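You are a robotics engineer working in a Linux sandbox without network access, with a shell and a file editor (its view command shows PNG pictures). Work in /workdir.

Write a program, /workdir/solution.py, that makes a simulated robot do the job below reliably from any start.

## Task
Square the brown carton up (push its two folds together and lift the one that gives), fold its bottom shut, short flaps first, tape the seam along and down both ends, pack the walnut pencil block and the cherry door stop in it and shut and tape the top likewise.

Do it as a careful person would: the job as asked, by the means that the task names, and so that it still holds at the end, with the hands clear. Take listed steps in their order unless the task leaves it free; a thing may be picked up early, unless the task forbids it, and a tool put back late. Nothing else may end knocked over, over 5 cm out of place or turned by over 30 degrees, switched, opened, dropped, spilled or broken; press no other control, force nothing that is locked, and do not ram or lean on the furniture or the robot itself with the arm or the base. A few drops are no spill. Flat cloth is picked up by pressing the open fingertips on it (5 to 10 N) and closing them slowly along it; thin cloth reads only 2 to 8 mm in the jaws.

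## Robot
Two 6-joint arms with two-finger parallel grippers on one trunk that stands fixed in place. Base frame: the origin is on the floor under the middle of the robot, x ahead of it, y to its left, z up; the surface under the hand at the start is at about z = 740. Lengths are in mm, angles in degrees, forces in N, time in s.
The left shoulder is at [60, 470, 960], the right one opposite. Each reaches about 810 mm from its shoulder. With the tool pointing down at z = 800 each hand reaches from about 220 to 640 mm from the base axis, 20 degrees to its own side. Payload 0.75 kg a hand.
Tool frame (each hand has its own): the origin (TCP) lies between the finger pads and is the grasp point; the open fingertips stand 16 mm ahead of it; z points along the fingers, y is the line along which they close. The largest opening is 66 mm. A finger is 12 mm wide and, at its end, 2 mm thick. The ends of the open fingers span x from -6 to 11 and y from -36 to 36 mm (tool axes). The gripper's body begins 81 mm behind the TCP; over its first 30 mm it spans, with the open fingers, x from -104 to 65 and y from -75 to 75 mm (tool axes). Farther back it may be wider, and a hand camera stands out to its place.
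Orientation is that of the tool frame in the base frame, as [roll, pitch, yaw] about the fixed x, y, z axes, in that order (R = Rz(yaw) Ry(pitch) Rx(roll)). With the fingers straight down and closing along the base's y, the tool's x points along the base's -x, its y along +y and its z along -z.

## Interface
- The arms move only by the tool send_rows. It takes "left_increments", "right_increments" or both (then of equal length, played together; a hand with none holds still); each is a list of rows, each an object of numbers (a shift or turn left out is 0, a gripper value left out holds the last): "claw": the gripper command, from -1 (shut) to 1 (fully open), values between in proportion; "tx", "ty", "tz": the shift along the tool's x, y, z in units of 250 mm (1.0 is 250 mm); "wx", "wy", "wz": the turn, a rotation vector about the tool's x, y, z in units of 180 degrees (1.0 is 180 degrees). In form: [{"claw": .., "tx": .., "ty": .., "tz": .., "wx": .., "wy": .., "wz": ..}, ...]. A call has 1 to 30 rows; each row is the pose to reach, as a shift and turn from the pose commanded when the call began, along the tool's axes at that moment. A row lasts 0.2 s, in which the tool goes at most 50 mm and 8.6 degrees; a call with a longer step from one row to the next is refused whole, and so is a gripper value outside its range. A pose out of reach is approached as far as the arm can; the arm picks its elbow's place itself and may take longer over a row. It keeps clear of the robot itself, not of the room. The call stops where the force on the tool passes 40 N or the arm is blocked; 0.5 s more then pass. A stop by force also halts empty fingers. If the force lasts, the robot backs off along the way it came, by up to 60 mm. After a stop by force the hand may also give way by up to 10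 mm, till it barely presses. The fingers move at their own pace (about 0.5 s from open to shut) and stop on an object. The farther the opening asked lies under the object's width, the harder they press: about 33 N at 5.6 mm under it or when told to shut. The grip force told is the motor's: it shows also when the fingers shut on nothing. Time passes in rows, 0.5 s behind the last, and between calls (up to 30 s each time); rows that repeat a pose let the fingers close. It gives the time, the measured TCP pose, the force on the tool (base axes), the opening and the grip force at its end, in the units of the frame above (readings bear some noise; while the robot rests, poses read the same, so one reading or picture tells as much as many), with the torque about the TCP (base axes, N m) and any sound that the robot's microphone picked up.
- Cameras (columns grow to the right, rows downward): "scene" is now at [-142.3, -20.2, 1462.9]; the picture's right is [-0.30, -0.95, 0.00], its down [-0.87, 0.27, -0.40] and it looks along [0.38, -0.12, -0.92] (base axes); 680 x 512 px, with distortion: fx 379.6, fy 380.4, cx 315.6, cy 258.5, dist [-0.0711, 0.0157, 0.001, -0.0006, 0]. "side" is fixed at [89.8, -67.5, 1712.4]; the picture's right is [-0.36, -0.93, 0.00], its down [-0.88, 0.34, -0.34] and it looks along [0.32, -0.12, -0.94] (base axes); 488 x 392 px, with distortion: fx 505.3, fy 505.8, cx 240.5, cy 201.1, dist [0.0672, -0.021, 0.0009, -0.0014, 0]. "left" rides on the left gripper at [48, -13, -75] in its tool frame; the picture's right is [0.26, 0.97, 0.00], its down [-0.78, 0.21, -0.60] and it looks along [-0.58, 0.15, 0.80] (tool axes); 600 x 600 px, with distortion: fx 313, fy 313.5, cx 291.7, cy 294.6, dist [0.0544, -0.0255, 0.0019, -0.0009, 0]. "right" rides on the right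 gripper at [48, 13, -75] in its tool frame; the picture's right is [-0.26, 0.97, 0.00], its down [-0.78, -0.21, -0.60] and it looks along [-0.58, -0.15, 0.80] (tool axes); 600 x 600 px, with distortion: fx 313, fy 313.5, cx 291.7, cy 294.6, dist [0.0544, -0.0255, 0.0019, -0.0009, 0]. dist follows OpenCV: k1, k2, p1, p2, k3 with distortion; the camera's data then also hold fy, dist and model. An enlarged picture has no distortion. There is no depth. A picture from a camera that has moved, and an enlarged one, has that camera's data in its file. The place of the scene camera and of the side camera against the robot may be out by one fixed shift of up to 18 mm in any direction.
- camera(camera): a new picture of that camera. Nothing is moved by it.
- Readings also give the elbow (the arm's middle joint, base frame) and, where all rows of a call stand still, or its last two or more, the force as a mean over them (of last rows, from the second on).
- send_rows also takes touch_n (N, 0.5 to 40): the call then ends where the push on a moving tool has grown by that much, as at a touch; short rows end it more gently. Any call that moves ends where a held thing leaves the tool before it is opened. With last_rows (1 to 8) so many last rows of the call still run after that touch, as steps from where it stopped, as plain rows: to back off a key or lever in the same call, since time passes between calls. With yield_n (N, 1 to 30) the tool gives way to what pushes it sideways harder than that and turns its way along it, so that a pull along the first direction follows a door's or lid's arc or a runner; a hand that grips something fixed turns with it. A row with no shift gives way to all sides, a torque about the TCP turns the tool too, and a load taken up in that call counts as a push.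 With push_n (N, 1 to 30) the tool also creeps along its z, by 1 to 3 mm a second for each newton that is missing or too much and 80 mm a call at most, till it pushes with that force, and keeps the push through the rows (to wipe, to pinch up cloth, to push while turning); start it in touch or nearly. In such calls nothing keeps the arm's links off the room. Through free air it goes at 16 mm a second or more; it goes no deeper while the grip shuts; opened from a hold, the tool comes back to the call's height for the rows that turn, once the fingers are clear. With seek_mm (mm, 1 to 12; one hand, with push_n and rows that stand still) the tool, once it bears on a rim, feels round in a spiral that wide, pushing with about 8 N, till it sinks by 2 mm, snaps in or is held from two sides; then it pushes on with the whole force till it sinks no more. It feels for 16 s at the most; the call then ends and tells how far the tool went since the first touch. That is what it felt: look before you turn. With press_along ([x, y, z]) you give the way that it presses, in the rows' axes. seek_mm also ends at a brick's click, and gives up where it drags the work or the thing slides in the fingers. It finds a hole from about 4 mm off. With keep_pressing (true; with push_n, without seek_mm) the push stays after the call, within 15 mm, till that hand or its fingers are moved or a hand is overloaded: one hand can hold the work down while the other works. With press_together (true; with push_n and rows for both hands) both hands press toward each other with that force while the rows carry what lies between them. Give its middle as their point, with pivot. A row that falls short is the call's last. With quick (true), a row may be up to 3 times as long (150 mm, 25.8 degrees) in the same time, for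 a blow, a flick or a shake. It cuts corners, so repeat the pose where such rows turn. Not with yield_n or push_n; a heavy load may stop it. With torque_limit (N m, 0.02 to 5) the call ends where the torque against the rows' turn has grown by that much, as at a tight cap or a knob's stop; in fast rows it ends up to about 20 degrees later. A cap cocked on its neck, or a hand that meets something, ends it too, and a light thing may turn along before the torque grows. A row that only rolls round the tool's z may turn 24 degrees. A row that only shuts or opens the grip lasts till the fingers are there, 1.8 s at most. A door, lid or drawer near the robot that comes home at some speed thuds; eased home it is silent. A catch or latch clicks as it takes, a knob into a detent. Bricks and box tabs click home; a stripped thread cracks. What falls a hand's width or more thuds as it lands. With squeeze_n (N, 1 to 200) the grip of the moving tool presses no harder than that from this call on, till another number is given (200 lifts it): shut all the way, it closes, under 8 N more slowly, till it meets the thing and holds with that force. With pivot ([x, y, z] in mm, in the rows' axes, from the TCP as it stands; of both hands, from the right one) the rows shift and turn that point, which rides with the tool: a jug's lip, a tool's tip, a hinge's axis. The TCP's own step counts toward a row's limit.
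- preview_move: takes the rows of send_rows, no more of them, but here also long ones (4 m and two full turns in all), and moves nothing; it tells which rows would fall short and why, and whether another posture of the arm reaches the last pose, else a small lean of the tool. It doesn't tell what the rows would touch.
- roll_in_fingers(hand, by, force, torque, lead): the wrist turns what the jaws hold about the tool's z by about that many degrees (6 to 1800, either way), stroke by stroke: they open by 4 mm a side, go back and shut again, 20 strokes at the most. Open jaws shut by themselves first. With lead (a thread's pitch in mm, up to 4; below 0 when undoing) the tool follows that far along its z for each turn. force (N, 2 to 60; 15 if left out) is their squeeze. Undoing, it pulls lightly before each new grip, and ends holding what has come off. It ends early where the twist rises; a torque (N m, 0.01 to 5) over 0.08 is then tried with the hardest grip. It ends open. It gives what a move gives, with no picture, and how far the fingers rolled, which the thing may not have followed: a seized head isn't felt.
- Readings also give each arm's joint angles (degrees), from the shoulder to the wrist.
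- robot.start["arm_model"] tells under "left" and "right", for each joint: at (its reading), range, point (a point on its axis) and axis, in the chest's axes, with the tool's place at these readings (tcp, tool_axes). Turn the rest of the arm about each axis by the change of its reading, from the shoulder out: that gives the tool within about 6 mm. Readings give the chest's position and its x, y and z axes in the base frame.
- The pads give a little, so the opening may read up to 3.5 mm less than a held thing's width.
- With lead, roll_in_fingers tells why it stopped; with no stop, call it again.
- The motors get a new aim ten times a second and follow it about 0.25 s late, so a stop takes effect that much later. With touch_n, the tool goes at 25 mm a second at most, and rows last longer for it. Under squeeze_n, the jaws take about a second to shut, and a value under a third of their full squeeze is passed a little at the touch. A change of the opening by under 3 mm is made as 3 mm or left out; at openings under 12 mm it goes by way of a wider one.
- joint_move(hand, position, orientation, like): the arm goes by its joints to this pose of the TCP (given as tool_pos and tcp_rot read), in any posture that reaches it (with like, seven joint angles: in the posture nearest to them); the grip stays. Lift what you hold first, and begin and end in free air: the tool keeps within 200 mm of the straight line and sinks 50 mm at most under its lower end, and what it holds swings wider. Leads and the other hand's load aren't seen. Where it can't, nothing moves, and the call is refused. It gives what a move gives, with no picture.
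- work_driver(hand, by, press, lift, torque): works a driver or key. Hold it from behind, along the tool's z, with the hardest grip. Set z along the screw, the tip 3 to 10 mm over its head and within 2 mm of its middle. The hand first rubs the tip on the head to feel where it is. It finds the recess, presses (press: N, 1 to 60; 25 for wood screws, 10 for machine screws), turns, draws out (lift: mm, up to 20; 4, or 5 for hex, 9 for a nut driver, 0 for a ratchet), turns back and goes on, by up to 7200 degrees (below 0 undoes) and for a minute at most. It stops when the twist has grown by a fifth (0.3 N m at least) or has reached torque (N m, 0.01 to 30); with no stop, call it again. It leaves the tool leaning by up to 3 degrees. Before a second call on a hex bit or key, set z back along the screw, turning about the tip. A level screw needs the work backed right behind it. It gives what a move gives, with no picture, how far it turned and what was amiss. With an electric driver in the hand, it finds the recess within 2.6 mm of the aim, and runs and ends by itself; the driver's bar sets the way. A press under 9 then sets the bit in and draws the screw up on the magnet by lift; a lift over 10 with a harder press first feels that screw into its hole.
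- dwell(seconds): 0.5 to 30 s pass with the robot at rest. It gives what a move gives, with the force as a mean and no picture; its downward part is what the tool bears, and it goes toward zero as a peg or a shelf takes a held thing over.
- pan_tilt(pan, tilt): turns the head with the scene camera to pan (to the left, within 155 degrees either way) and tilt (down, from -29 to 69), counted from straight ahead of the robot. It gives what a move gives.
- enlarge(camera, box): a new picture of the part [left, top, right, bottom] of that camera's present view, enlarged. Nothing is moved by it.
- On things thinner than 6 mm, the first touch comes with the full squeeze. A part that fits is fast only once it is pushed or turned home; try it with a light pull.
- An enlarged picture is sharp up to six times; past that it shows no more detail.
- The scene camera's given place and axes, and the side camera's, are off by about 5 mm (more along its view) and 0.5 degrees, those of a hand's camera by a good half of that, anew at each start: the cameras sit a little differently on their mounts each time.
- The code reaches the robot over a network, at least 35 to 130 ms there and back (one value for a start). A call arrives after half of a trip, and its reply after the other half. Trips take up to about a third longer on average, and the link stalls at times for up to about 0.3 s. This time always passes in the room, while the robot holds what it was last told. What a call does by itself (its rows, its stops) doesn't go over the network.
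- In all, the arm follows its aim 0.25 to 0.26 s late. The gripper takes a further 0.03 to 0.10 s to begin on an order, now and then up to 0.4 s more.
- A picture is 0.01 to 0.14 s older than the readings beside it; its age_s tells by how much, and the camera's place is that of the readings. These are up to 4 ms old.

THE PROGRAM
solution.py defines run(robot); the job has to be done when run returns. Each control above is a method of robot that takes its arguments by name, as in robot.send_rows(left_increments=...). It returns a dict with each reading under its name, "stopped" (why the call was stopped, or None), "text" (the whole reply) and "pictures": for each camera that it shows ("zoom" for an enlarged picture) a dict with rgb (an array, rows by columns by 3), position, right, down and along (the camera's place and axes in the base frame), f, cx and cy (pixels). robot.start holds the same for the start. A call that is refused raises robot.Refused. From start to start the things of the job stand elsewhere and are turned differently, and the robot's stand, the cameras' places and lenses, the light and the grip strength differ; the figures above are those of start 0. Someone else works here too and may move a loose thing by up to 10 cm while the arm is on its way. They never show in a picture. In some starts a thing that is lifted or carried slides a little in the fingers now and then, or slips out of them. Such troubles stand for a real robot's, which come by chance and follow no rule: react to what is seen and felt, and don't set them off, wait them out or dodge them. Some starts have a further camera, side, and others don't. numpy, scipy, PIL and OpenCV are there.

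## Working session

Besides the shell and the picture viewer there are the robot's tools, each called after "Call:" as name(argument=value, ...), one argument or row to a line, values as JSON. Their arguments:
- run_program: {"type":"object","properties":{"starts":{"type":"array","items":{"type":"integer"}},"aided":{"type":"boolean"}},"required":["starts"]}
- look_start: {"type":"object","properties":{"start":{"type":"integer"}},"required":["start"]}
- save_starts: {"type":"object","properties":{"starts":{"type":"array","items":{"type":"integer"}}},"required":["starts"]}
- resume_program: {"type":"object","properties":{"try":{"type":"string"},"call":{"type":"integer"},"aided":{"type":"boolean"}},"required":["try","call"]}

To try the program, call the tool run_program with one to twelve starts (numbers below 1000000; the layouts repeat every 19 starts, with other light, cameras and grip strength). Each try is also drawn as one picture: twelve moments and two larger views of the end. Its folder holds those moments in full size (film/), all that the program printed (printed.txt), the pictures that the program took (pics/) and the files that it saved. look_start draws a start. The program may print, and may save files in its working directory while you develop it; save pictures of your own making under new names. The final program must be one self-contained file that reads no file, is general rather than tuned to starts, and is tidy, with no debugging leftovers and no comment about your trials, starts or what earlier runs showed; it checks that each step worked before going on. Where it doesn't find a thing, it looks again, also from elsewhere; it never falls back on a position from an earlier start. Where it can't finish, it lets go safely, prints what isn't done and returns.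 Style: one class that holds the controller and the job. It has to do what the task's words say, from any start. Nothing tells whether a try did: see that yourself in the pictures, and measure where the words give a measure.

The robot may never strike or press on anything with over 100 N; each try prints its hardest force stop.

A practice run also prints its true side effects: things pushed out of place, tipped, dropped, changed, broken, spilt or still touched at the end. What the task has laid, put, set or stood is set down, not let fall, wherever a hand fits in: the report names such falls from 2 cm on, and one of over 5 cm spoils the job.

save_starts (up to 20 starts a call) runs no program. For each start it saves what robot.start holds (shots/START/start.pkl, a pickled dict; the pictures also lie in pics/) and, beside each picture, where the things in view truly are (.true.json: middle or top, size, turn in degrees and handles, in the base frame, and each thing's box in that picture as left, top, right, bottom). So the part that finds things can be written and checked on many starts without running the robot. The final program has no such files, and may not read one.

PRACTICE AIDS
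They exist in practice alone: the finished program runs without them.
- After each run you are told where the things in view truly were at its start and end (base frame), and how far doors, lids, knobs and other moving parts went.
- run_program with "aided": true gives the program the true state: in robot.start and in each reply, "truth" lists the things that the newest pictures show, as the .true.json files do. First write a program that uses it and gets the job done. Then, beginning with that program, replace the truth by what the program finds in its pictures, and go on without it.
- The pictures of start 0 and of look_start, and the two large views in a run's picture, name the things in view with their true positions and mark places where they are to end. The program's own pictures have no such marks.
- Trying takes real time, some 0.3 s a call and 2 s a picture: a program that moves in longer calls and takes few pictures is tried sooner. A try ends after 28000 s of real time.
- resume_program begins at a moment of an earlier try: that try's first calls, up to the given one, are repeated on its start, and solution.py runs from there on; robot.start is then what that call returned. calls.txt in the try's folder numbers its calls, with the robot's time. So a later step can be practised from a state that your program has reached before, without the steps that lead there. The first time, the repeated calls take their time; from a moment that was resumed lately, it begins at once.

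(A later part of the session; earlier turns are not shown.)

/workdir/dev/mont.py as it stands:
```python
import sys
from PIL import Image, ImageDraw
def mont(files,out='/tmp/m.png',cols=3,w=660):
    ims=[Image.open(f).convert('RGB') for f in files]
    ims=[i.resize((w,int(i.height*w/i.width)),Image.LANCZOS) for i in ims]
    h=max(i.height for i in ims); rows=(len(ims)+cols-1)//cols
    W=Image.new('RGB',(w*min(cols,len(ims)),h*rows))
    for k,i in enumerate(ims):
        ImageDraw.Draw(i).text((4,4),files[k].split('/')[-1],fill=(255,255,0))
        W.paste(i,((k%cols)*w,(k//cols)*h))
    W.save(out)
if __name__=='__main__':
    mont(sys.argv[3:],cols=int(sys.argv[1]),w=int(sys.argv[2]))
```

Call:
resume_program(
  try="063_start10",
  call=240,
  aided=true,
)

```text
start 10: the program ran to its end; ended at 619 s after 101 calls; force stops 0; side effects: order left bottom is still touched; picture: runs/065_start10/film.png
truly, at the start (base frame, mm): brown carton middle [396.0, -148.0, 742.0], turned -96.0 degrees; walnut pencil block middle [483.0, 112.0, 759.0], turned 60.0 degrees; brown carton inside top [351.0, -143.0, 818.0], turned -96.0 degrees; cherry door stop middle [347.0, 109.0, 757.0], turned 14.0 degrees; brown carton back wall middle [381.0, -297.0, 751.0], turned to 178.0 degrees (shut 90.0, open 0.0); brown carton left wall middle [399.0, -118.0, 748.0], turned to 2.0 degrees (shut 90.0, open 0.0); brown carton left bottom flap middle [314.0, -109.0, 748.0], turned to 0.0 degrees (shut 90.0, open 0.0); brown carton back bottom flap middle [293.0, -288.0, 751.0], turned to 0.0 degrees (shut 90.0, open 0.0); brown carton front bottom flap middle [307.0, -139.0, 742.0], turned to 0.0 degrees (shut 90.0, open 0.0); brown carton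 back top flap middle [469.0, -306.0, 751.0], turned to 0.0 degrees (shut 90.0, open 0.0); brown carton left top flap middle [483.0, -126.0, 748.0], turned to 0.0 degrees (shut 90.0, open 0.0); brown carton front top flap middle [484.0, -156.0, 742.0], turned to 0.0 degrees (shut 90.0, open 0.0); carton leaflet middle [714.0, -190.0, 873.0], turned -99.0 degrees; red tape gun middle [428.0, -499.0, 769.0], turned -1.0 degrees; blue buffing cloth middle [601.0, 355.0, 758.0], its own corners [[492.0, 326.0, 741.0], [600.0, 352.0, 741.0], [721.0, 422.0, 741.0], [624.0, 291.0, 741.0]], 26% lying open
truly, at the end (base frame, mm): brown carton middle [318.0, -136.0, 867.0], turned -105.0 degrees; walnut pencil block middle [483.0, 112.0, 759.0], turned 60.0 degrees; brown carton inside top [392.0, -155.0, 912.0], turned -105.0 degrees; cherry door stop middle [347.0, 109.0, 757.0], turned 14.0 degrees; brown carton left bottom flap middle [408.0, -88.0, 895.0], turned to 118.6 degrees (shut 90.0, open 0.0); brown carton left wall middle [419.0, -56.0, 866.0], turned to 87.1 degrees (shut 90.0, open 0.0); brown carton right bottom flap middle [372.0, -234.0, 939.0], turned to 50.4 degrees (shut 90.0, open 0.0); brown carton back bottom flap middle [473.0, -184.0, 955.0], turned to -14.0 degrees (shut 90.0, open 0.0); brown carton front bottom flap middle [318.0, -135.0, 956.0], turned to -0.3 degrees (shut 90.0, open 0.0); brown carton back wall middle [464.0, -183.0, 867.0], turned to 92.9 degrees (shut 90.0, open 0.0); brown carton left top flap middle [418.0, -57.0, 781.0], turned to 0.0 degrees (shut 90.0, open 0.0); brown carton right wall middle [363.0, -262.0, 868.0], turned to 87.1 degrees (shut 90.0, open 0.0); brown carton back top flap middle [465.0, -183.0,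 778.0], turned to -1.3 degrees (shut 90.0, open 0.0); brown carton front top flap middle [318.0, -137.0, 778.0], turned to 1.0 degrees (shut 90.0, open 0.0); brown carton right top flap middle [363.0, -263.0, 783.0], turned to -0.0 degrees (shut 90.0, open 0.0); carton leaflet middle [714.0, -190.0, 873.0], turned -99.0 degrees
truly, parts that move: brown carton back wall turns from 90 (shut) to 0 (open) degrees: 178 at the start, 89.7 to 178 on the way, 92.9 at the end; brown carton left wall turns from 90 (shut) to 0 (open) degrees: 2 at the start, 2 to 90.3 on the way, 87.1 at the end; brown carton left bottom flap turns from 90 (shut) to 0 (open) degrees: 0 at the start, 0 to 118.6 on the way, 118.6 at the end; brown carton back bottom flap turns from 90 (shut) to 0 (open) degrees: 0 at the start, -36 to 0 on the way, -14 at the end; brown carton front bottom flap turns from 90 (shut) to 0 (open) degrees: 0 at the start, -2.4 to 6.9 on the way, -0.3 at the end; brown carton back top flap turns from 90 (shut) to 0 (open) degrees: 0 at the start, -3.1 to 13 on the way, -1.3 at the end; brown carton left top flap turns from 90 (shut) to 0 (open) degrees: 0 at the start, 0 to 0 on the way, 0 at the end; brown carton front top flap turns from 90 (shut) to 0 (open) degrees: 0 at the start, -4.3 to 1.4 on the way, 1 at the end
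t_flaps:21 L[394,-64,1001] o[-1,-1,2] F[5,-5,0] w29 R[395,-241,997] o[-1,-1,-1] F[0,1,-2] w29 [87,0,-2,53,52,1,1,0,0]
  282 see carton 0.75 at [397,-150,867] yaw -90 bends [87,0,-2,70,76,2,1,0,0] true [87,0,-2,53,52,1,1,0,0] err [8,1,1] [8,1,1]
== 7_0 fold_long_flaps call 282 t 542 cpu 3
  283 see carton 0.76 at [396,-150,867] yaw -90 bends [87,0,-2,63,73,2,1,1,0] true [87,0,-2,53,52,1,1,0,0] err [8,1,1] [8,1,1]
  293 see carton 0.77 at [397,-151,867] yaw -90 bends [87,0,-2,53,68,2,1,1,0] true [87,0,-2,53,52,1,1,0,0] err [8,1,0] [8,1,1]
    295 fold_near_flap:13 R[428,-151,920] o[4,0,14] F[1,-2,24] w50 [88,0,-2,64,66,-2,4,0,0]
    297 fold_near_flap:15 L[325,-75,960] o[1,1,3] F[-2,3,0] w46 [88,0,-2,65,66,-2,4,0,0]
    299 fold_near_flap:16 L[327,-76,960] o[3,0,2] F[0,0,0] w2 [88,-2,-2,65,66,-2,4,0,0]
    301 fold_near_flap:17 L[348,-87,967] o[-15,-11,39] F[-13,10,19] w43 [90,7,-2,66,67,-2,13,0,0]
    303 fold_near_flap:18 R[441,-160,917] o[17,-10,11] F[9,1,14] w48 [90,7,-2,66,67,-3,13,0,0]
    305 fold_near_flap:18 R[431,-150,1023] o[-1,1,-1] F[-4,-3,-2] w65 [90,6,-1,62,66,-4,4,0,0]
    307 fold_near_flap:19 L[358,-81,976] o[0,-5,37] F[3,-3,12] w24 [90,6,-1,62,66,-4,4,0,0]
    314 fold_long_flaps:19 R[447,-170,968] o[-7,3,-4] F[7,2,4] w0 [90,6,-10,62,66,-1,1,0,0]
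    316 fold_long_flaps:19 R[409,-159,957] o[-11,3,-3] F[1,2,1] w0 [90,6,-10,62,66,0,0,0,0]
    318 fold_long_flaps:19 R[421,-163,928] o[2,0,2] F[4,-1,15] w0 [90,6,-19,62,66,0,0,0,0]
    320 fold_long_flaps:20 R[423,-163,928] o[3,0,1] F[5,1,19] w0 [90,6,-20,62,66,0,0,0,0]
    322 fold_long_flaps:23 L[351,-85,977] o[-7,-9,38] F[-1,0,1] w30 [90,3,-21,53,58,0,-3,0,0]
    324 fold_long_flaps:24 L[396,-12,962] o[3,0,4] F[4,-4,-1] w29 [87,0,-23,52,57,-1,0,0,0]
  325 see carton 0.33 FAIL at [395,-148,866] yaw -93 bends [86,42,90,90,90,2,1,1,0] true [87,0,-23,52,57,-1,0,0,0] err [-20,16,-1] [24,9,-1]
  327 see carton 0.53 at [401,-159,866] yaw -105 bends [87,43,76,88,88,1,1,1,0] true [87,0,-23,52,57,-1,0,0,0] err [7,1,-1] [8,1,-1]
    333 hold_shut:12 L[432,-84,924] o[6,2,-3] F[4,-1,11] w65 [87,0,-24,82,58,-1,1,0,0]
    335 hold_shut:13 L[436,-79,924] o[11,6,-4] F[-2,5,23] w65 [87,0,-24,83,57,-1,0,0,0]
    337 hold_shut:13 L[439,-79,923] o[13,6,0] F[-4,8,28] w65 [87,0,-24,84,57,-1,0,0,0]
    339 fold_long_flaps:27 R[420,-161,927] o[1,1,1] F[0,0,11] w0 [87,0,-24,84,57,0,0,0,0]
    341 fold_long_flaps:27 R[414,-192,980] o[-3,0,-7] F[1,0,-2] w0 [87,0,-14,119,50,1,-1,0,0]
== 7_1 take_gun call 341 t 619 cpu 6
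```

```bash
cd /workdir; R=runs/065_start10; sed -n '1,40p' $R/printed.txt | cut -c1-190; python3 dev/mont.py 3 640 $R/v0282s.jpg $R/v0293s.jpg $R/p0295.jpg $R/p0299.jpg $R/p0301.jpg $R/p0314.jpg
```

```text
== 6_0 crease_short_flaps call 240 t 462 cpu 1
  241 see carton 0.81 at [396,-150,867] yaw -90 bends [86,-4,1,1,2,0,1,0,0] true [86,?,?,0,0,?,?,?,0] err [9,0,1] [10,0,1]
  247 see carton 0.81 at [397,-150,867] yaw -90 bends [86,-4,1,1,2,1,1,0,0] true [86,0,0,0,0,1,0,0,0] err [9,0,1] [10,0,1]
    248 crease_short_flaps:18 R[419,-48,960] o[1,-1,3] F[4,5,1] w49 
    249 crease_short_flaps:19 R[418,-47,960] o[0,-1,3] F[3,3,0] w2 
    250 crease_short_flaps:20 R[414,-82,945] o[-1,-3,4] F[1,0,1] w2 
    252 crease_short_flaps:22 R[416,-66,955] o[-1,-2,3] F[-3,-3,0] w2 
    253 crease_short_flaps:23 R[416,-66,956] o[0,-2,4] F[-3,-3,-1] w35 
    254 crease_short_flaps:25 R[413,-89,1004] o[-1,-1,1] F[0,2,-3] w35 
  255 see carton 0.85 at [394,-151,867] yaw -90 bends [85,-3,5,23,2,1,1,0,0] true [85,-1,0,24,0,1,1,0,0] err [9,0,1] [9,0,0]
  257 see carton 0.84 at [394,-151,867] yaw -90 bends [85,-3,5,23,2,1,1,0,0] true [85,-1,0,24,0,1,1,0,0] err [9,0,2] [9,0,1]
    258 crease_short_flaps:18 R[412,-259,955] o[-1,0,-1] F[-1,0,1] w49 
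    259 crease_short_flaps:19 R[413,-258,955] o[0,1,-1] F[0,2,6] w2 
    260 crease_short_flaps:20 R[418,-227,940] o[1,0,1] F[-3,-4,4] w2 
    262 crease_short_flaps:22 R[414,-242,950] o[-1,0,-2] F[4,4,0] w2 
    263 crease_short_flaps:23 R[414,-242,950] o[-1,0,-1] F[2,0,0] w35 
    264 crease_short_flaps:25 R[417,-217,1000] o[-1,1,-1] F[-3,-3,0] w35 
== 6_1 fold_short_flaps call 264 t 510 cpu 2
  265 see carton 0.80 at [395,-152,866] yaw -90 bends [84,-3,1,23,24,1,1,0,0] true [84,-1,-2,24,25,1,0,0,0] err [9,0,0] [10,1,0]
  271 see carton 0.83 at [395,-152,866] yaw -90 bends [84,-3,-2,23,23,1,1,0,0] true [84,-1,-2,24,25,1,0,0,0] err [9,0,0] [10,1,0]
    273 fold_short_flaps:18 L[398,-88,956] o[6,6,-5] F[-3,9,1] w30 R[400,-214,956] o[0,-5,-5] F[-4,-5,2] w29 [85,-2,-2,48,49,1,1,0,0]
    275 fold_short_flaps:18 L[399,-103,925] o[9,7,-3] F[-1,4,4] w30 R[400,-198,925] o[-1,-3,-2] F[-4,-4,6] w29 [87,-2,-2,86,86,0,1,0,0]
    277 fold_short_flaps:18 L[404,-93,913] o[13,5,17] F[-1,5,15] w29 R[405,-203,915] o[5,2,19] F[-5,-5,28] w29 [87,-1,-2,99,98,-1,2,0,0]
    279 fold_short_flaps:21 L[404,-93,913] o[13,5,17] F[-2,8,11] w29 R[406,-204,915] o[6,2,19] F[-5,-8,24] w29 [87,0,-2,99,98,-2,3,0,0]
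    281 fold_short_flaps:21 L[394,-64,1001] o[-1,-1,2] F[5,-5,0] w29 R[395,-241,997] o[-1,-1,-1] F[0,1,-2] w29 [87,0,-2,53,52,1,1,0,0]
  282 see carton 0.75 at [397,-150,867] yaw -90 bends [87,0,-2,70,76,2,1,0,0] true [87,0,-2,53,52,1,1,0,0] err [8,1,1] [8,1,1]
== 7_0 fold_long_flaps call 282 t 542 cpu 3
  283 see carton 0.76 at [396,-150,867] yaw -90 bends [87,0,-2,63,73,2,1,1,0] true [87,0,-2,53,52,1,1,0,0] err [8,1,1] [8,1,1]
  293 see carton 0.77 at [397,-151,867] yaw -90 bends [87,0,-2,53,68,2,1,1,0] true [87,0,-2,53,52,1,1,0,0] err [8,1,0] [8,1,1]
    295 fold_near_flap:13 R[428,-151,920] o[4,0,14] F[1,-2,24] w50 [88,0,-2,64,66,-2,4,0,0]
    297 fold_near_flap:15 L[325,-75,960] o[1,1,3] F[-2,3,0] w46 [88,0,-2,65,66,-2,4,0,0]
    299 fold_near_flap:16 L[327,-76,960] o[3,0,2] F[0,0,0] w2 [88,-2,-2,65,66,-2,4,0,0]
    301 fold_near_flap:17 L[348,-87,967] o[-15,-11,39] F[-13,10,19] w43 [90,7,-2,66,67,-2,13,0,0]
    303 fold_near_flap:18 R[441,-160,917] o[17,-10,11] F[9,1,14] w48 [90,7,-2,66,67,-3,13,0,0]
    305 fold_near_flap:18 R[431,-150,1023] o[-1,1,-1] F[-4,-3,-2] w65 [90,6,-1,62,66,-4,4,0,0]
    307 fold_near_flap:19 L[358,-81,976] o[0,-5,37] F[3,-3,12] w24 [90,6,-1,62,66,-4,4,0,0]
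    314 fold_long_flaps:19 R[447,-170,968] o[-7,3,-4] F[7,2,4] w0 [90,6,-10,62,66,-1,1,0,0]
    316 fold_long_flaps:19 R[409,-159,957] o[-11,3,-3] F[1,2,1] w0 [90,6,-10,62,66,0,0,0,0]
    318 fold_long_flaps:19 R[421,-163,928] o[2,0,2] F[4,-1,15] w0 [90,6,-19,62,66,0,0,0,0]
    320 fold_long_flaps:20 R[423,-163,928] o[3,0,1] F[5,1,19] w0 [90,6,-20,62,66,0,0,0,0]
```

View /tmp/m.png

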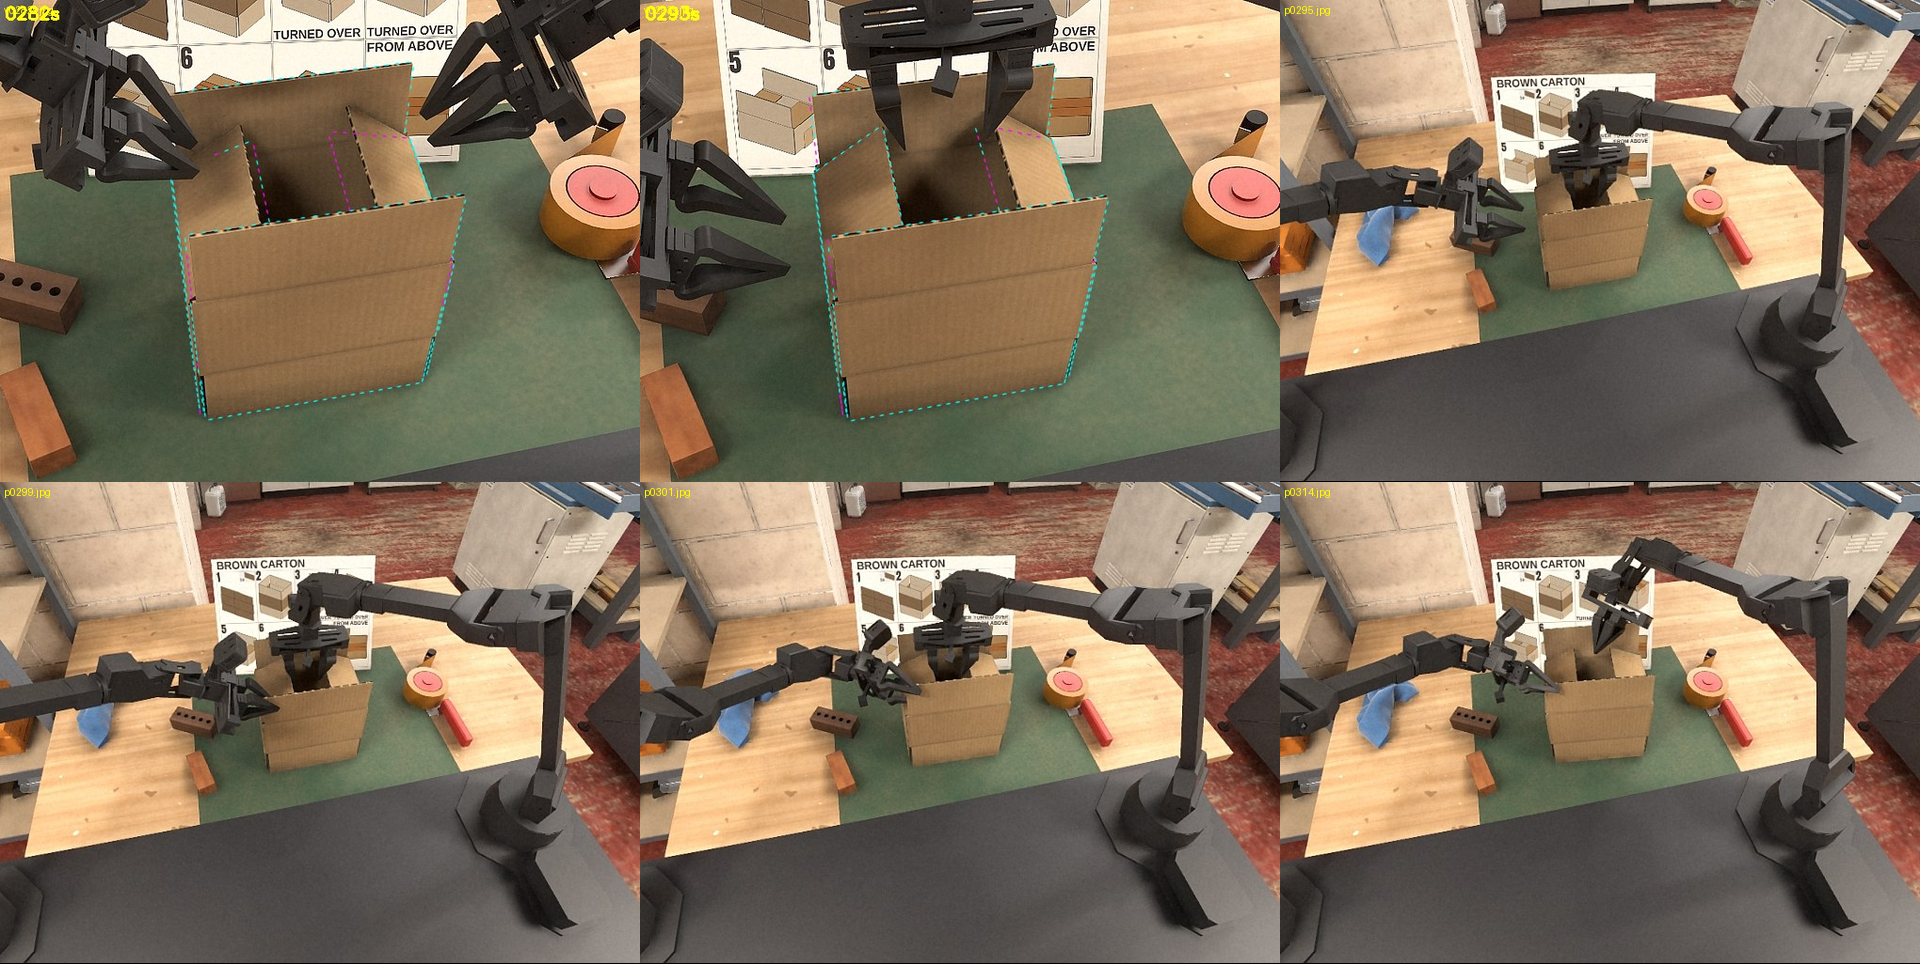

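```bash
cd /workdir; sed -n '/^def pushpair/,/^def seam/p' dev/core.py; grep -n "pushpair(" dev/e*.py | cut -c1-260; for r in runs/03[7-9]* runs/04[0-2]*; do echo $r; cut -c1-130 $r/printed.txt | grep " C \[" | head -14; done | head -70
```

```text
def pushpair(d,K,steps,r=((45,90),(58,48)),W=30,el=((45,100),(40,58)),start=0,skew=(0,0)):
    def at(h,phi,gap=0):
        H,n=K[h]; return pushpose(H,n,phi,np.interp(phi,*r),gap,ori(hd(-n)+skew[h=='right'],np.interp(phi,*el)))
    d.mv2(at('left',start,90),at('right',start,90),claw=claw(W),br=[(at('left',f),at('right',f)) for f in(start,60,90,max(steps))]); d.go2(at('left',start,20),at('right',start,20),v=15)
    e={h:d.pose(h)[0]-d.cmd[h][0] for h in SH}; print(e); d.v['e']=e
    def sweep(ph): d.play(**{h:[(p-e[h],R) for f in ph for p,R in[at(h,f)]] for h in SH})
    last=start-10
    for top in steps:
        sweep(np.linspace(last,top,int(abs(top-last)/5)+1)); rep(d,'bent %d'%top); last=top
        if d.r['stopped'] or abs(ang(d,'left wall')-90)>25: raise RuntimeError('collapsed')
    return at
def seam(d,z=916):
dev/e21.py:6:    pushpair(d,K,(10,20,30,45,60,75,90,100),r0=60,r1=42,skew=(22,10),el=(38,48)); d.zoom('scene',S['O']+UP*900,90,'lg'); d.save('longs')
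dev/e23.py:3:    at=pushpair(d,K,(100,120,135,150,165,120,70),r=((60,110),(48,36)),W=20,el=((100,135),(42,57)),start=60)
dev/e23.py:10:    pushpair(d,K,(20,45,70,90,100),r=((45,90),(62,45)),skew=(22,10),el=((45,100),(38,48))); d.zoom('scene',S['O']+UP*900,90,'b'); d.save('longs')
runs/037_start15
 t 265.1 C [377.0, -160.0, 866.0] -27.0 90 W [87, 87] B [59, 60, 1, -1] T [-1, 0, 0, 1]
bent 10 t 271.8 C [394.0, -161.0, 866.0] -23.0 90 W [90, 90] B [59, 60, 5, 5] T [-1, 0, 0, 1]
bent 20 t 273.2 C [407.0, -160.0, 866.0] -21.0 90 W [90, 90] B [59, 60, 5, 5] T [-1, 0, 0, 1]
bent 30 t 274.6 C [413.0, -156.0, 866.0] -21.0 90 W [90, 90] B [59, 60, 5, 5] T [-1, 0, 0, 2]
bent 45 t 276.5 C [419.0, -142.0, 866.0] -24.0 90 W [90, 90] B [59, 60, 5, 4] T [-1, 0, 0, 1]
runs/038_start15
runs/039_start15
runs/040_start15
runs/041_start15
runs/042_start15
```

```bash
cd /workdir; for r in 036 038 039 040 041 042; do echo "== $r"; cut -c1-150 runs/${r}_start15/printed.txt | head -24; done; cat dev/e23.py dev/e24.py | cut -c1-240
```

```text
== 036
pinchfold 24 -1 1 19.8
pinched r t 205.7 p [ 388.9 -276.9  972.5] dp [1.4 0.5 3.1] dR [ 0.5 -0.3  0.1] F [1.8, -0.4, 6.2] w 2.4
54 t 211.5 C [305.0, -153.0, 866.0] -91.0 90 W [83, 83] B [22, 31, -1, -2] T [-1, 0, 0, 2]
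rest t 214.9 C [305.0, -153.0, 866.0] -91.0 90 W [83, 83] B [22, 22, -1, -2] T [-1, 0, 0, 2]
SAVED pre2 155
branch left 1 18
branch right 1 39
{'left': array([-1.8,  2.5, -9.6]), 'right': array([-0.1,  0.3,  3.6])}
bent 50 t 225.5 C [318.0, -143.0, 866.0] -93.0 90 W [84, 84] B [44, 44, -2, -2] T [-1, 0, 0, 2]
[-2.7, 10.2, 0.3] [-3.7, -6.7, 2.6] [20.  12.1 -2.4] [  2.9 -10.7  -3.4]
bent 75 t 227.5 C [325.0, -144.0, 866.0] -94.0 90 W [85, 85] B [62, 68, -5, -6] T [-1, 0, -2, 7]
[-2.6, 9.7, 4.6] [-6.1, -11.9, 11.3] [28.2 14.6  6.5] [  9.3 -13.4   3.5]
bent 100 t 229.5 C [319.0, -142.0, 866.0] -93.0 90 W [87, 87] B [89, 97, 1, -2] T [-1, 0, 2, 0]
[-1.8, 6.0, 5.0] [-3.4, -5.4, 12.0] [14.9  5.4  9.6] [ 4.4 -1.7  6.5]
rest t 232.3 C [317.0, -142.0, 866.0] -94.0 90 W [88, 88] B [72, 60, 0, -2] T [-1, 0, 2, 0]
bent 115 t 235.8 C [322.0, -143.0, 866.0] -94.0 90 W [88, 88] B [100, 102, 3, -2] T [-1, 0, -1, 3]
[-0.4, 6.3, 5.4] [-5.4, -11.2, 28.7] [ 9.5  1.9 11.5] [ 9.3 -3.2 16.7]
rest t 238.8 C [320.0, -143.0, 866.0] -94.0 90 W [88, 88] B [80, 71, 1, -2] T [-1, 0, 0, 2]
bent 130 t 242.4 C [318.0, -143.0, 866.0] -95.0 90 W [89, 89] B [105, 106, 12, -2] T [-1, 0, 3, -2]
[7.5, -6.2, 13.2] [-4.9, -8.5, 29.3] [10.6 -1.5 18. ] [12.1 -0.3 24.5]
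rest t 245.6 C [319.0, -144.0, 866.0] -95.0 90 W [89, 89] B [90, 82, 3, -2] T [-1, 0, 2, 1]
 t 247.2 C [319.0, -140.0, 866.0] -95.0 90 W [88, 88] B [71, 60, 2, -2] T [-1, 0, 2, 1]
SAVED shorts 187
== 038
S1 t 285.6 [416.5 -96.  866. ] -27 W 87 [114, 74, 1, -1] [-1, 0, 1, 0] [ 2. -2.  5.] [3. 4. 0.] [ 3. -0.  2.] [ 3.  1. -5.] 66.0
hold t 287.6 [416.  -96.5 866. ] -27 W 87 [115, 93, 1, -1] [-1, 0, 1, 0] [ 1. -2.  6.] [2. 1. 3.] [ 3. -0.  1.] [ 6. -2.  0.] 66.0
left off t 289.9 [416.  -96.5 866. ] -27 W 87 [95, 93, 1, -1] [-1, 0, 1, 0] [ 2. -3. -2.] [2. 1. 3.] [  0.   1. -21.] [ 5. -2.  0.] 65.9
SAVED hold 222
A20 t 297.3 [416. -97. 866.] -27 W 87 [95, 93, 1, 8] [-1, 0, 1, 0] [-3.  8.  1.] [ 2. -0.  3.] [ 4.  7. -8.] [ 5. -2.  0.] 66.0
A45 t 299.3 [ 415.  -109.5  866. ] -22 W 87 [96, 93, 1, 10] [-1, 0, 2, 0] [-2.  8.  3.] [ 0. -0.  2.] [ 8.  9. -6.] [ 6. -3.  0.] 66.0
== 039
branch left 1 24
branch right 1 39
{'left': array([ -1.5,   4. , -11.6]), 'right': array([ 2.1, -0.9,  6.1])}
bent 100 t 253.1 [ 396.  -148.5  866. ] -95 W 88 [82, 98, 2, -2] [-1, 0, 2, 0] [ 2. -2.  3.] [-1.  1.  4.] [-1. -1. -2.] [1. 4. 8.] 20.4
bent 120 t 255.1 [ 396.  -148.5  866. ] -95 W 88 [103, 119, 2, -2] [-1, 0, 2, 0] [-4.  3.  3.] [-3. -1.  4.] [-3.  0. -3.] [-2.  3.  5.] 20.4
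bent 135 t 256.9 [ 397.  -147.5  866. ] -95 W 87 [109, 134, 2, -1] [-1, 0, 1, 1] [-3.  2.  7.] [-4. -5.  6.] [-3. -3.  2.] [1. 0. 5.] 20.3
bent 150 t 258.5 [ 397.  -146.5  866. ] -95 W 87 [132, 137, 2, -1] [-1, 0, 1, 1] [ 2. -5.  4.] [1. 3. 4.] [-8. -5. -6.] [1. 7. 8.] 20.3
bent 165 t 260.1 [ 395.  -146.5  866. ] -95 W 87 [136, 137, 2, -1] [-1, 0, 2, -1] [  5. -13.   6.] [ 1.  7. 12.] [-13. -12.  -5.] [-0. 16. 12.] 20.4
bent 120 t 263.1 [ 395.  -145.5  866. ] -96 W 87 [126, 124, 2, -1] [-1, 0, 1, 0] [ 4. -6.  1.] [0. 2. 0.] [ -7.  -2. -22.] [1. 4. 1.] 20.4
bent 70 t 266.1 [ 395.  -145.5  866. ] -96 W 87 [91, 90, 2, -1] [-1, 0, 1, 0] [ 2. -1. -2.] [ 0. -0. -1.] [ -2.   1. -30.] [-2.  0. -6.] 20.4
rest t 267.4 [ 395.  -145.5  866. ] -96 W 88 [86, 80, 2, -1] [-1, 0, 1, 0] [ 4. -4. -0.] [ 0.  0. -2.] [  3.  -0. -23.] [-1.  2. -7.] 20.4
SAVED over 217
carry 0 1 1 23.0
pinched r t 277.3 p [ 318.4 -135.5  972.2] dp [-0.2  1.   4.1] dR [ 0.5 -0.3  0.3] F [-2.1, -0.9, 5.5] w 2.4
SAVED yawed 230
branch left 1 24
branch right 1 26
{'left': array([-3.9,  2.1, -9.6]), 'right': array([-2.7, -0.9,  0.9])}
bent 20 t 293.5 [424. -88. 866.] -22 W 90 [76, 80, 11, 9] [-1, 0, 1, 1] [-2.  8.  1.] [-4. -6.  2.] [ 16.  17. -11.] [ 3. -7.  0.] 30.4
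bent 45 t 295.5 [434.  -72.5 866. ] -22 W 90 [77, 80, 13, 13] [-1, 0, 0, 10] [ 3. 18.  3.] [ -9. -20.   4.] [60. 51. -8.] [ 17. -27.  -2.] 30.2
STOP stopped in row 5 (left hand): the arm was blocked (hand on something outside); the command
bent 70 t 297.3 [443. -63. 866.] -26 W 89 [77, 80, 7, 7] [-1, 0, -1, 1] [-2.  4. -0.] [ 1. -1.  1.] [0. 0. 0.] [0. 0. 0.] 30.4
Traceback (most recent call last):
== 040
rate [np.float64(23.622846563096275), np.float64(23.622846563096275)] 1
pinch l t 298.6 p [371.    7.8 974.4] dp [-6.5 -1.8 -8.8] dR [ 1.5  0.3 -0.9] F [-2.2, 2.1, 0.1] w 3.2
A25 t 300.8 [415.5 -86.5 867. ] -29 W 89 [96, 94, 1, 19] [-1, 0, -1, 0] [-2.  3.  1.] [1. 1. 4.] [-7. -2. -7.] [1. 2. 0.] 66.0
A50 t 303.1 [415.  -84.5 867. ] -29 W 89 [95, 93, 1, 44] [-1, 0, -2, 0] [-2.  1.  1.] [2. 1. 3.] [-9. -3. -9.] [1. 3. 0.] 66.0
A72 t 305.6 [415.5 -82.5 868. ] -29 W 89 [96, 94, 1, 65] [-1, 0, -3, 0] [-2.  1.  0.] [1. 2. 3.] [-10.  -5. -10.] [1. 3. 0.] 66.0
out t 308.2 [424.5 -76.  869. ] -28 W 89 [88, 88, 1, 66] [-1, 0, -3, 0] [-0.  1.  1.] [ 1.  0. -1.] [-3. -0. -9.] [  1.   1. -13.] 66.0
free t 313.7 [424.5 -78.  866. ] -28 W 89 [84, 86, 1, 34] [-1, 0, 1, 0] [ 0. -5. -2.] [ 1.  1. -1.] [  1.  -2. -18.] [  1.   1. -10.] 66.0
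SAVED A 251
AB25 t 329.4 [440.  -61.5 867. ] -24 W 89 [87, 88, 15, 58] [-1, 0, 1, 2] [0. 4. 2.] [-4. -8.  1.] [14. 11. -5.] [ 1. -7. -1.] 0.0
AB50 t 331.4 [443. -57. 866.] -24 W 89 [89, 89, 34, 78] [-1, 0, 0, 5] [3. 2. 6.] [-5. -6.  4.] [13.  9.  2.] [ 3. -5.  4.] 0.0
AB75 t 333.5 [442.5 -58.  866. ] -24 W 90 [90, 90, 54, 89] [-1, 0, 1, 4] [ 4. -1.  5.] [ 1. -1.  9.] [11.  6.  5.] [ 6.  1. 15.] 0.0
AB95 t 335.5 [440. -62. 866.] -24 W 90 [90, 90, 73, 90] [-1, 0, 4, 1] [ 2. -1.  7.] [3. 3. 8.] [8. 2. 7.] [ 7.  3. 18.] 0.0
AB105 t 337.5 [439. -63. 866.] -24 W 90 [90, 90, 85, 90] [-1, 0, 6, 0] [ 2. -2.  8.] [4. 2. 6.] [6. 1. 7.] [ 7.  4. 16.] 0.0
SAVED AB 277
== 041
B t 339.1 [439. -63. 866.] -24 W 90 [90, 90, 90, 90] [-1, 0, 6, 0] [ 2. -1.  8.] [ 1. -1. 10.] [6. 0. 6.] [ 7.  3. 19.] 0.0
left tip 42.225928898488995 11.186475150214234 6.772745197329755
straddle t 345.9 [437. -61. 866.] -24 W 92 [90, 90, 90, 90] [-1, 0, 4, 1] [-4.  6. 12.] [ 0. -3. 12.] [9. 5. 7.] [ 7.  4. 18.] 0.0
alone t 348.9 [435.5 -64.  866. ] -24 W 92 [90, 90, 76, 90] [-1, 0, 7, -2] [-0.  4. 11.] [ 3.  2. -0.] [6. 2. 7.] [ 1.  3. -2.] 0.0
SAVED straddle 294
gun r t 360.3 p [ 404.2 -496.8  763.2] dp [3.3 6.3 1.3] dR [ 0.9 -0.6 -0.1] F [0.6, -0.5, 8.1] w 21.7
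raised roller [ 440.  -576.   758.5] axis [-41.8  31.2] al 29 F [-0.2, -0.1, -3.0] [0.09, 0.14, 0.01] 
turned roller [ 355.2 -485.8  870.3] axis [-42.9  32. ] al 30 F [3.8, -1.5, -4.1] [0.21, 0.03, 0.07] 
[ 11.8  23.5  84.2 102.3  56.3  68.5]
up t 373.6 roller [-143.3  -53.3  -13.8] axis [-4. -0.] al -1 box [0. 0. 0.] [76, 90] F [ 3.7 -3.  -4.2] [ 0.8  0.8 11.4] [] 
at t 375.5 roller [-149.1   -0.8  -48.9] axis [ 1.5 -0.1] al 0 box [0. 0. 0.] [76, 90] F [ 3.2 -3.3 -3.6] [ 0.3  1.7 10.5] [] 
SAVED wall 322
== 042
reseat t 379.5 [428. -74. 866.] -18 W 91 [90, 90, 53, 90] [-1, 0, 4, -2] [-2.  2. 13.] [-4. -1. -3.] [ 3. -1. 10.] [-1.  0. -8.] 21.7
SAVED wall 329
-118 t 382.7 roller [-120.9    0.2  -60.4] axis [ 0.8 -0. ] al -1 box [0. 0. 0.] [53, 90] F [-4.8  2.  -4.1] [ 3.7  1.1 14.6] [] 
-112 t 384.1 roller [-120.2    0.2  -64.7] axis [3.  0.1] al 0 box [0. 0. 0.] [53, 90] F [-6.   4.2 -5.3] [ 3.2  1.  13. ] [] 
-106 t 385.4 roller [-121.    -2.   -63.8] axis [3.8 0.1] al 1 box [0. 0. 0.] [53, 90] F [-7.6  3.4 -5.3] [ 2.5  1.7 13.2] [] 
-25 t 387.9 roller [-121.2   -6.2  -45.1] axis [2.7 0.9] al 1 box [0. 0. 0.] [53, 90] F [-3.2  1.6 -6.5] [ 3.   1.4 12.8] [] 
-5 t 389.6 roller [-120.7   -6.7  -25.3] axis [0.5 1. ] al 0 box [0. 0. 0.] [53, 90] F [-1.9  0.9 -7. ] [ 3.3  1.8 13.2] [] 
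edge t 393.8 roller [-112.6   -1.2    8.6] axis [ 1.  -0.9] al 12 box [0. 0. 0.] [53, 90] F [-6.4  3.1 -1.8] [ 2.   1.4 12.3] [] 
-60 t 396.3 roller [-68.    5.5  14. ] axis [ 1.  -1.9] al 11 box [0. 0. 0.] [45, 90] F [-3.9  2.7  0.6] [ 1.2  0.9 12.3] [] 
-20 t 398.6 roller [-26.8   6.   14.1] axis [ 0.9 -2. ] al 11 box [0. 0. 0.] [45, 90] F [-3.8  3.4 -1.2] [ 2.6  1.7 13.1] [] 
SAVED mid 369
clock: 398.6
left_tool_pos: [373.0, -34.3, 940.4]
left_tcp_rot: [-179.9, 46.2, 148.0]
left_ft_force: [-2.0, 2.4, 13.1]
left_moment: [0.23, -0.13, 0.22]
left_gripper_width: 52.2
left_finger_force: 0.6
left_joint angles: [66.0, 27.9, 0.0, 85.4, -45.2, 34.6, 64.6]
left_elbow: [139.0, 294.1, 1196.9]
right_tool_pos: [458.4, -86.1, 1140.4]
right_tcp_rot: [89.6, -79.7, 158.3]
right_ft_force: [4.7, 2.1, -1.2]
right_moment: [0.05, -0.02, 0.13]
def run(robot):
    d=Dev(robot); S=sides(d); K={'left':S['S1'],'right':S['S2']}
    at=pushpair(d,K,(100,120,135,150,165,120,70),r=((60,110),(48,36)),W=20,el=((100,135),(42,57)),start=60)
    d.go2(at('left',45,70),at('right',45,70)); rep(d,'rest'); d.zoom('scene',S['O']+UP*900,90,'a'); d.save('over')
    if min(ang(d,'left bottom flap'),ang(d,'right bottom flap'))<80: return
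    d.mv('left',tcp([330,250,1000],ori(-70,45))); S=sides(d); carry(d,'right',S,'L1',(410,-90),155-hd(S['u'])); d.go('right',d.cmd['right'][0]+[-30,-70,10]); S=sides(d); d.save('yawed')
    if abs(S['u'][1])>.9: S['L1']=(np.array([442,-22,916.]),rot(UP,65)[:,0]); S['L2']=(np.array([378,-158,916.]),-rot(UP,65)[:,0])
    K={'left':S['L1'],'right':S['L2']}
    if K['left'][1][1]<0: K={'left':S['L2'],'right':S['L1']}
    pushpair(d,K,(20,45,70,90,100),r=((45,90),(62,45)),skew=(22,10),el=((45,100),(38,48))); d.zoom('scene',S['O']+UP*900,90,'b'); d.save('longs')
def run(robot):
    d=Dev(robot); P,u,w=seam(d); RL=ori(hd(-u)-8,45); oL=(-6,0,16); g=math.radians(30)
    def A(phi,back=0):
        D,N=flapdirs(w,phi); z=-u*math.cos(g)-D*math.sin(g)
        return tcp(P(72,75,0)+38*D+1.7*N-z*back,frame(z,x=-D),(2.5,0,16))
    print('rate',[rate('left',[A(0,70),A(0),A(35),A(70),A(35,70)],b) for b in(1,-1)],d.br('left'))
    br=max((1,-1),key=lambda b:rate('left',[A(0,70),A(0),A(35),A(70),A(35,70)],b))
    d.go('left',tcp(P(150,10,80),RL,oL)); d.mv('left',A(0,75),claw=claw(50),br=br); e=settle(d,'left',A(0,75)); L=lambda q:(q[0]+e,q[1])
    d.go('left',L(A(0)),v=12); d.zoom('scene',P(0,0,0),90,'a'); d.grip('left',-1,n=4); d.show('pinch',['left']); last=0
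    for top in(25,50,72):
        d.play(left=[L(A(f)) for f in np.linspace(last,top,8)]); last=top; rep(d,'A%d'%top)
    d.zoom('scene',P(0,0,0),90,'b')
    d.go('right',d.cmd['right'][0]+UP*120-w*10,v=20); rep(d,'out')
    d.play(left=[L(A(f)) for f in np.linspace(72,40,8)]); d.grip('left',claw(24)); d.go('left',L(A(40,75)),v=15); rep(d,'free'); d.save('A')
    P,u,w=seam(d); RB=ori(hd(w),48); RL=ori(hd(-u)-25,45)
    def F(sg,phi,gap=0):
        t,z=arc(np.interp(phi,[45,90],[62,48]),phi,75,3.4+gap); return tcp(P(45 if sg>0 else 25,sg*t,z),RL if sg>0 else RB,(11,0,16))
    d.go('left',tcp(P(120,90,95),RL,oL),claw=-1); d.go('right',d.cmd['right'][0]-w*90)
    d.mv2(F(1,35,40),F(-1,20,70),claw=-1); d.go2(F(1,35,20),F(-1,0,20),v=15); e={'left':settle(d,'left',F(1,35,20)),'right':settle(d,'right',F(-1,0,20))}
    L=lambda q:(q[0]+e['left'],q[1]); Q=lambda q:(q[0]+e['right'],q[1]); d.go2(L(F(1,35)),Q(F(-1,0)),v=8); la,lb=35,0
    for a,b in((60,25),(85,50),(100,75),(105,95),(105,105)):
        d.play(left=[L(F(1,f)) for f in np.linspace(la,a,6)],right=[Q(F(-1,f)) for f in np.linspace(lb,b,6)]); la,lb=a,b; rep(d,'AB%d'%b)
        if d.r['stopped']: return
    d.zoom('scene',P(0,0,0),90,'c'); d.save('AB')
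```

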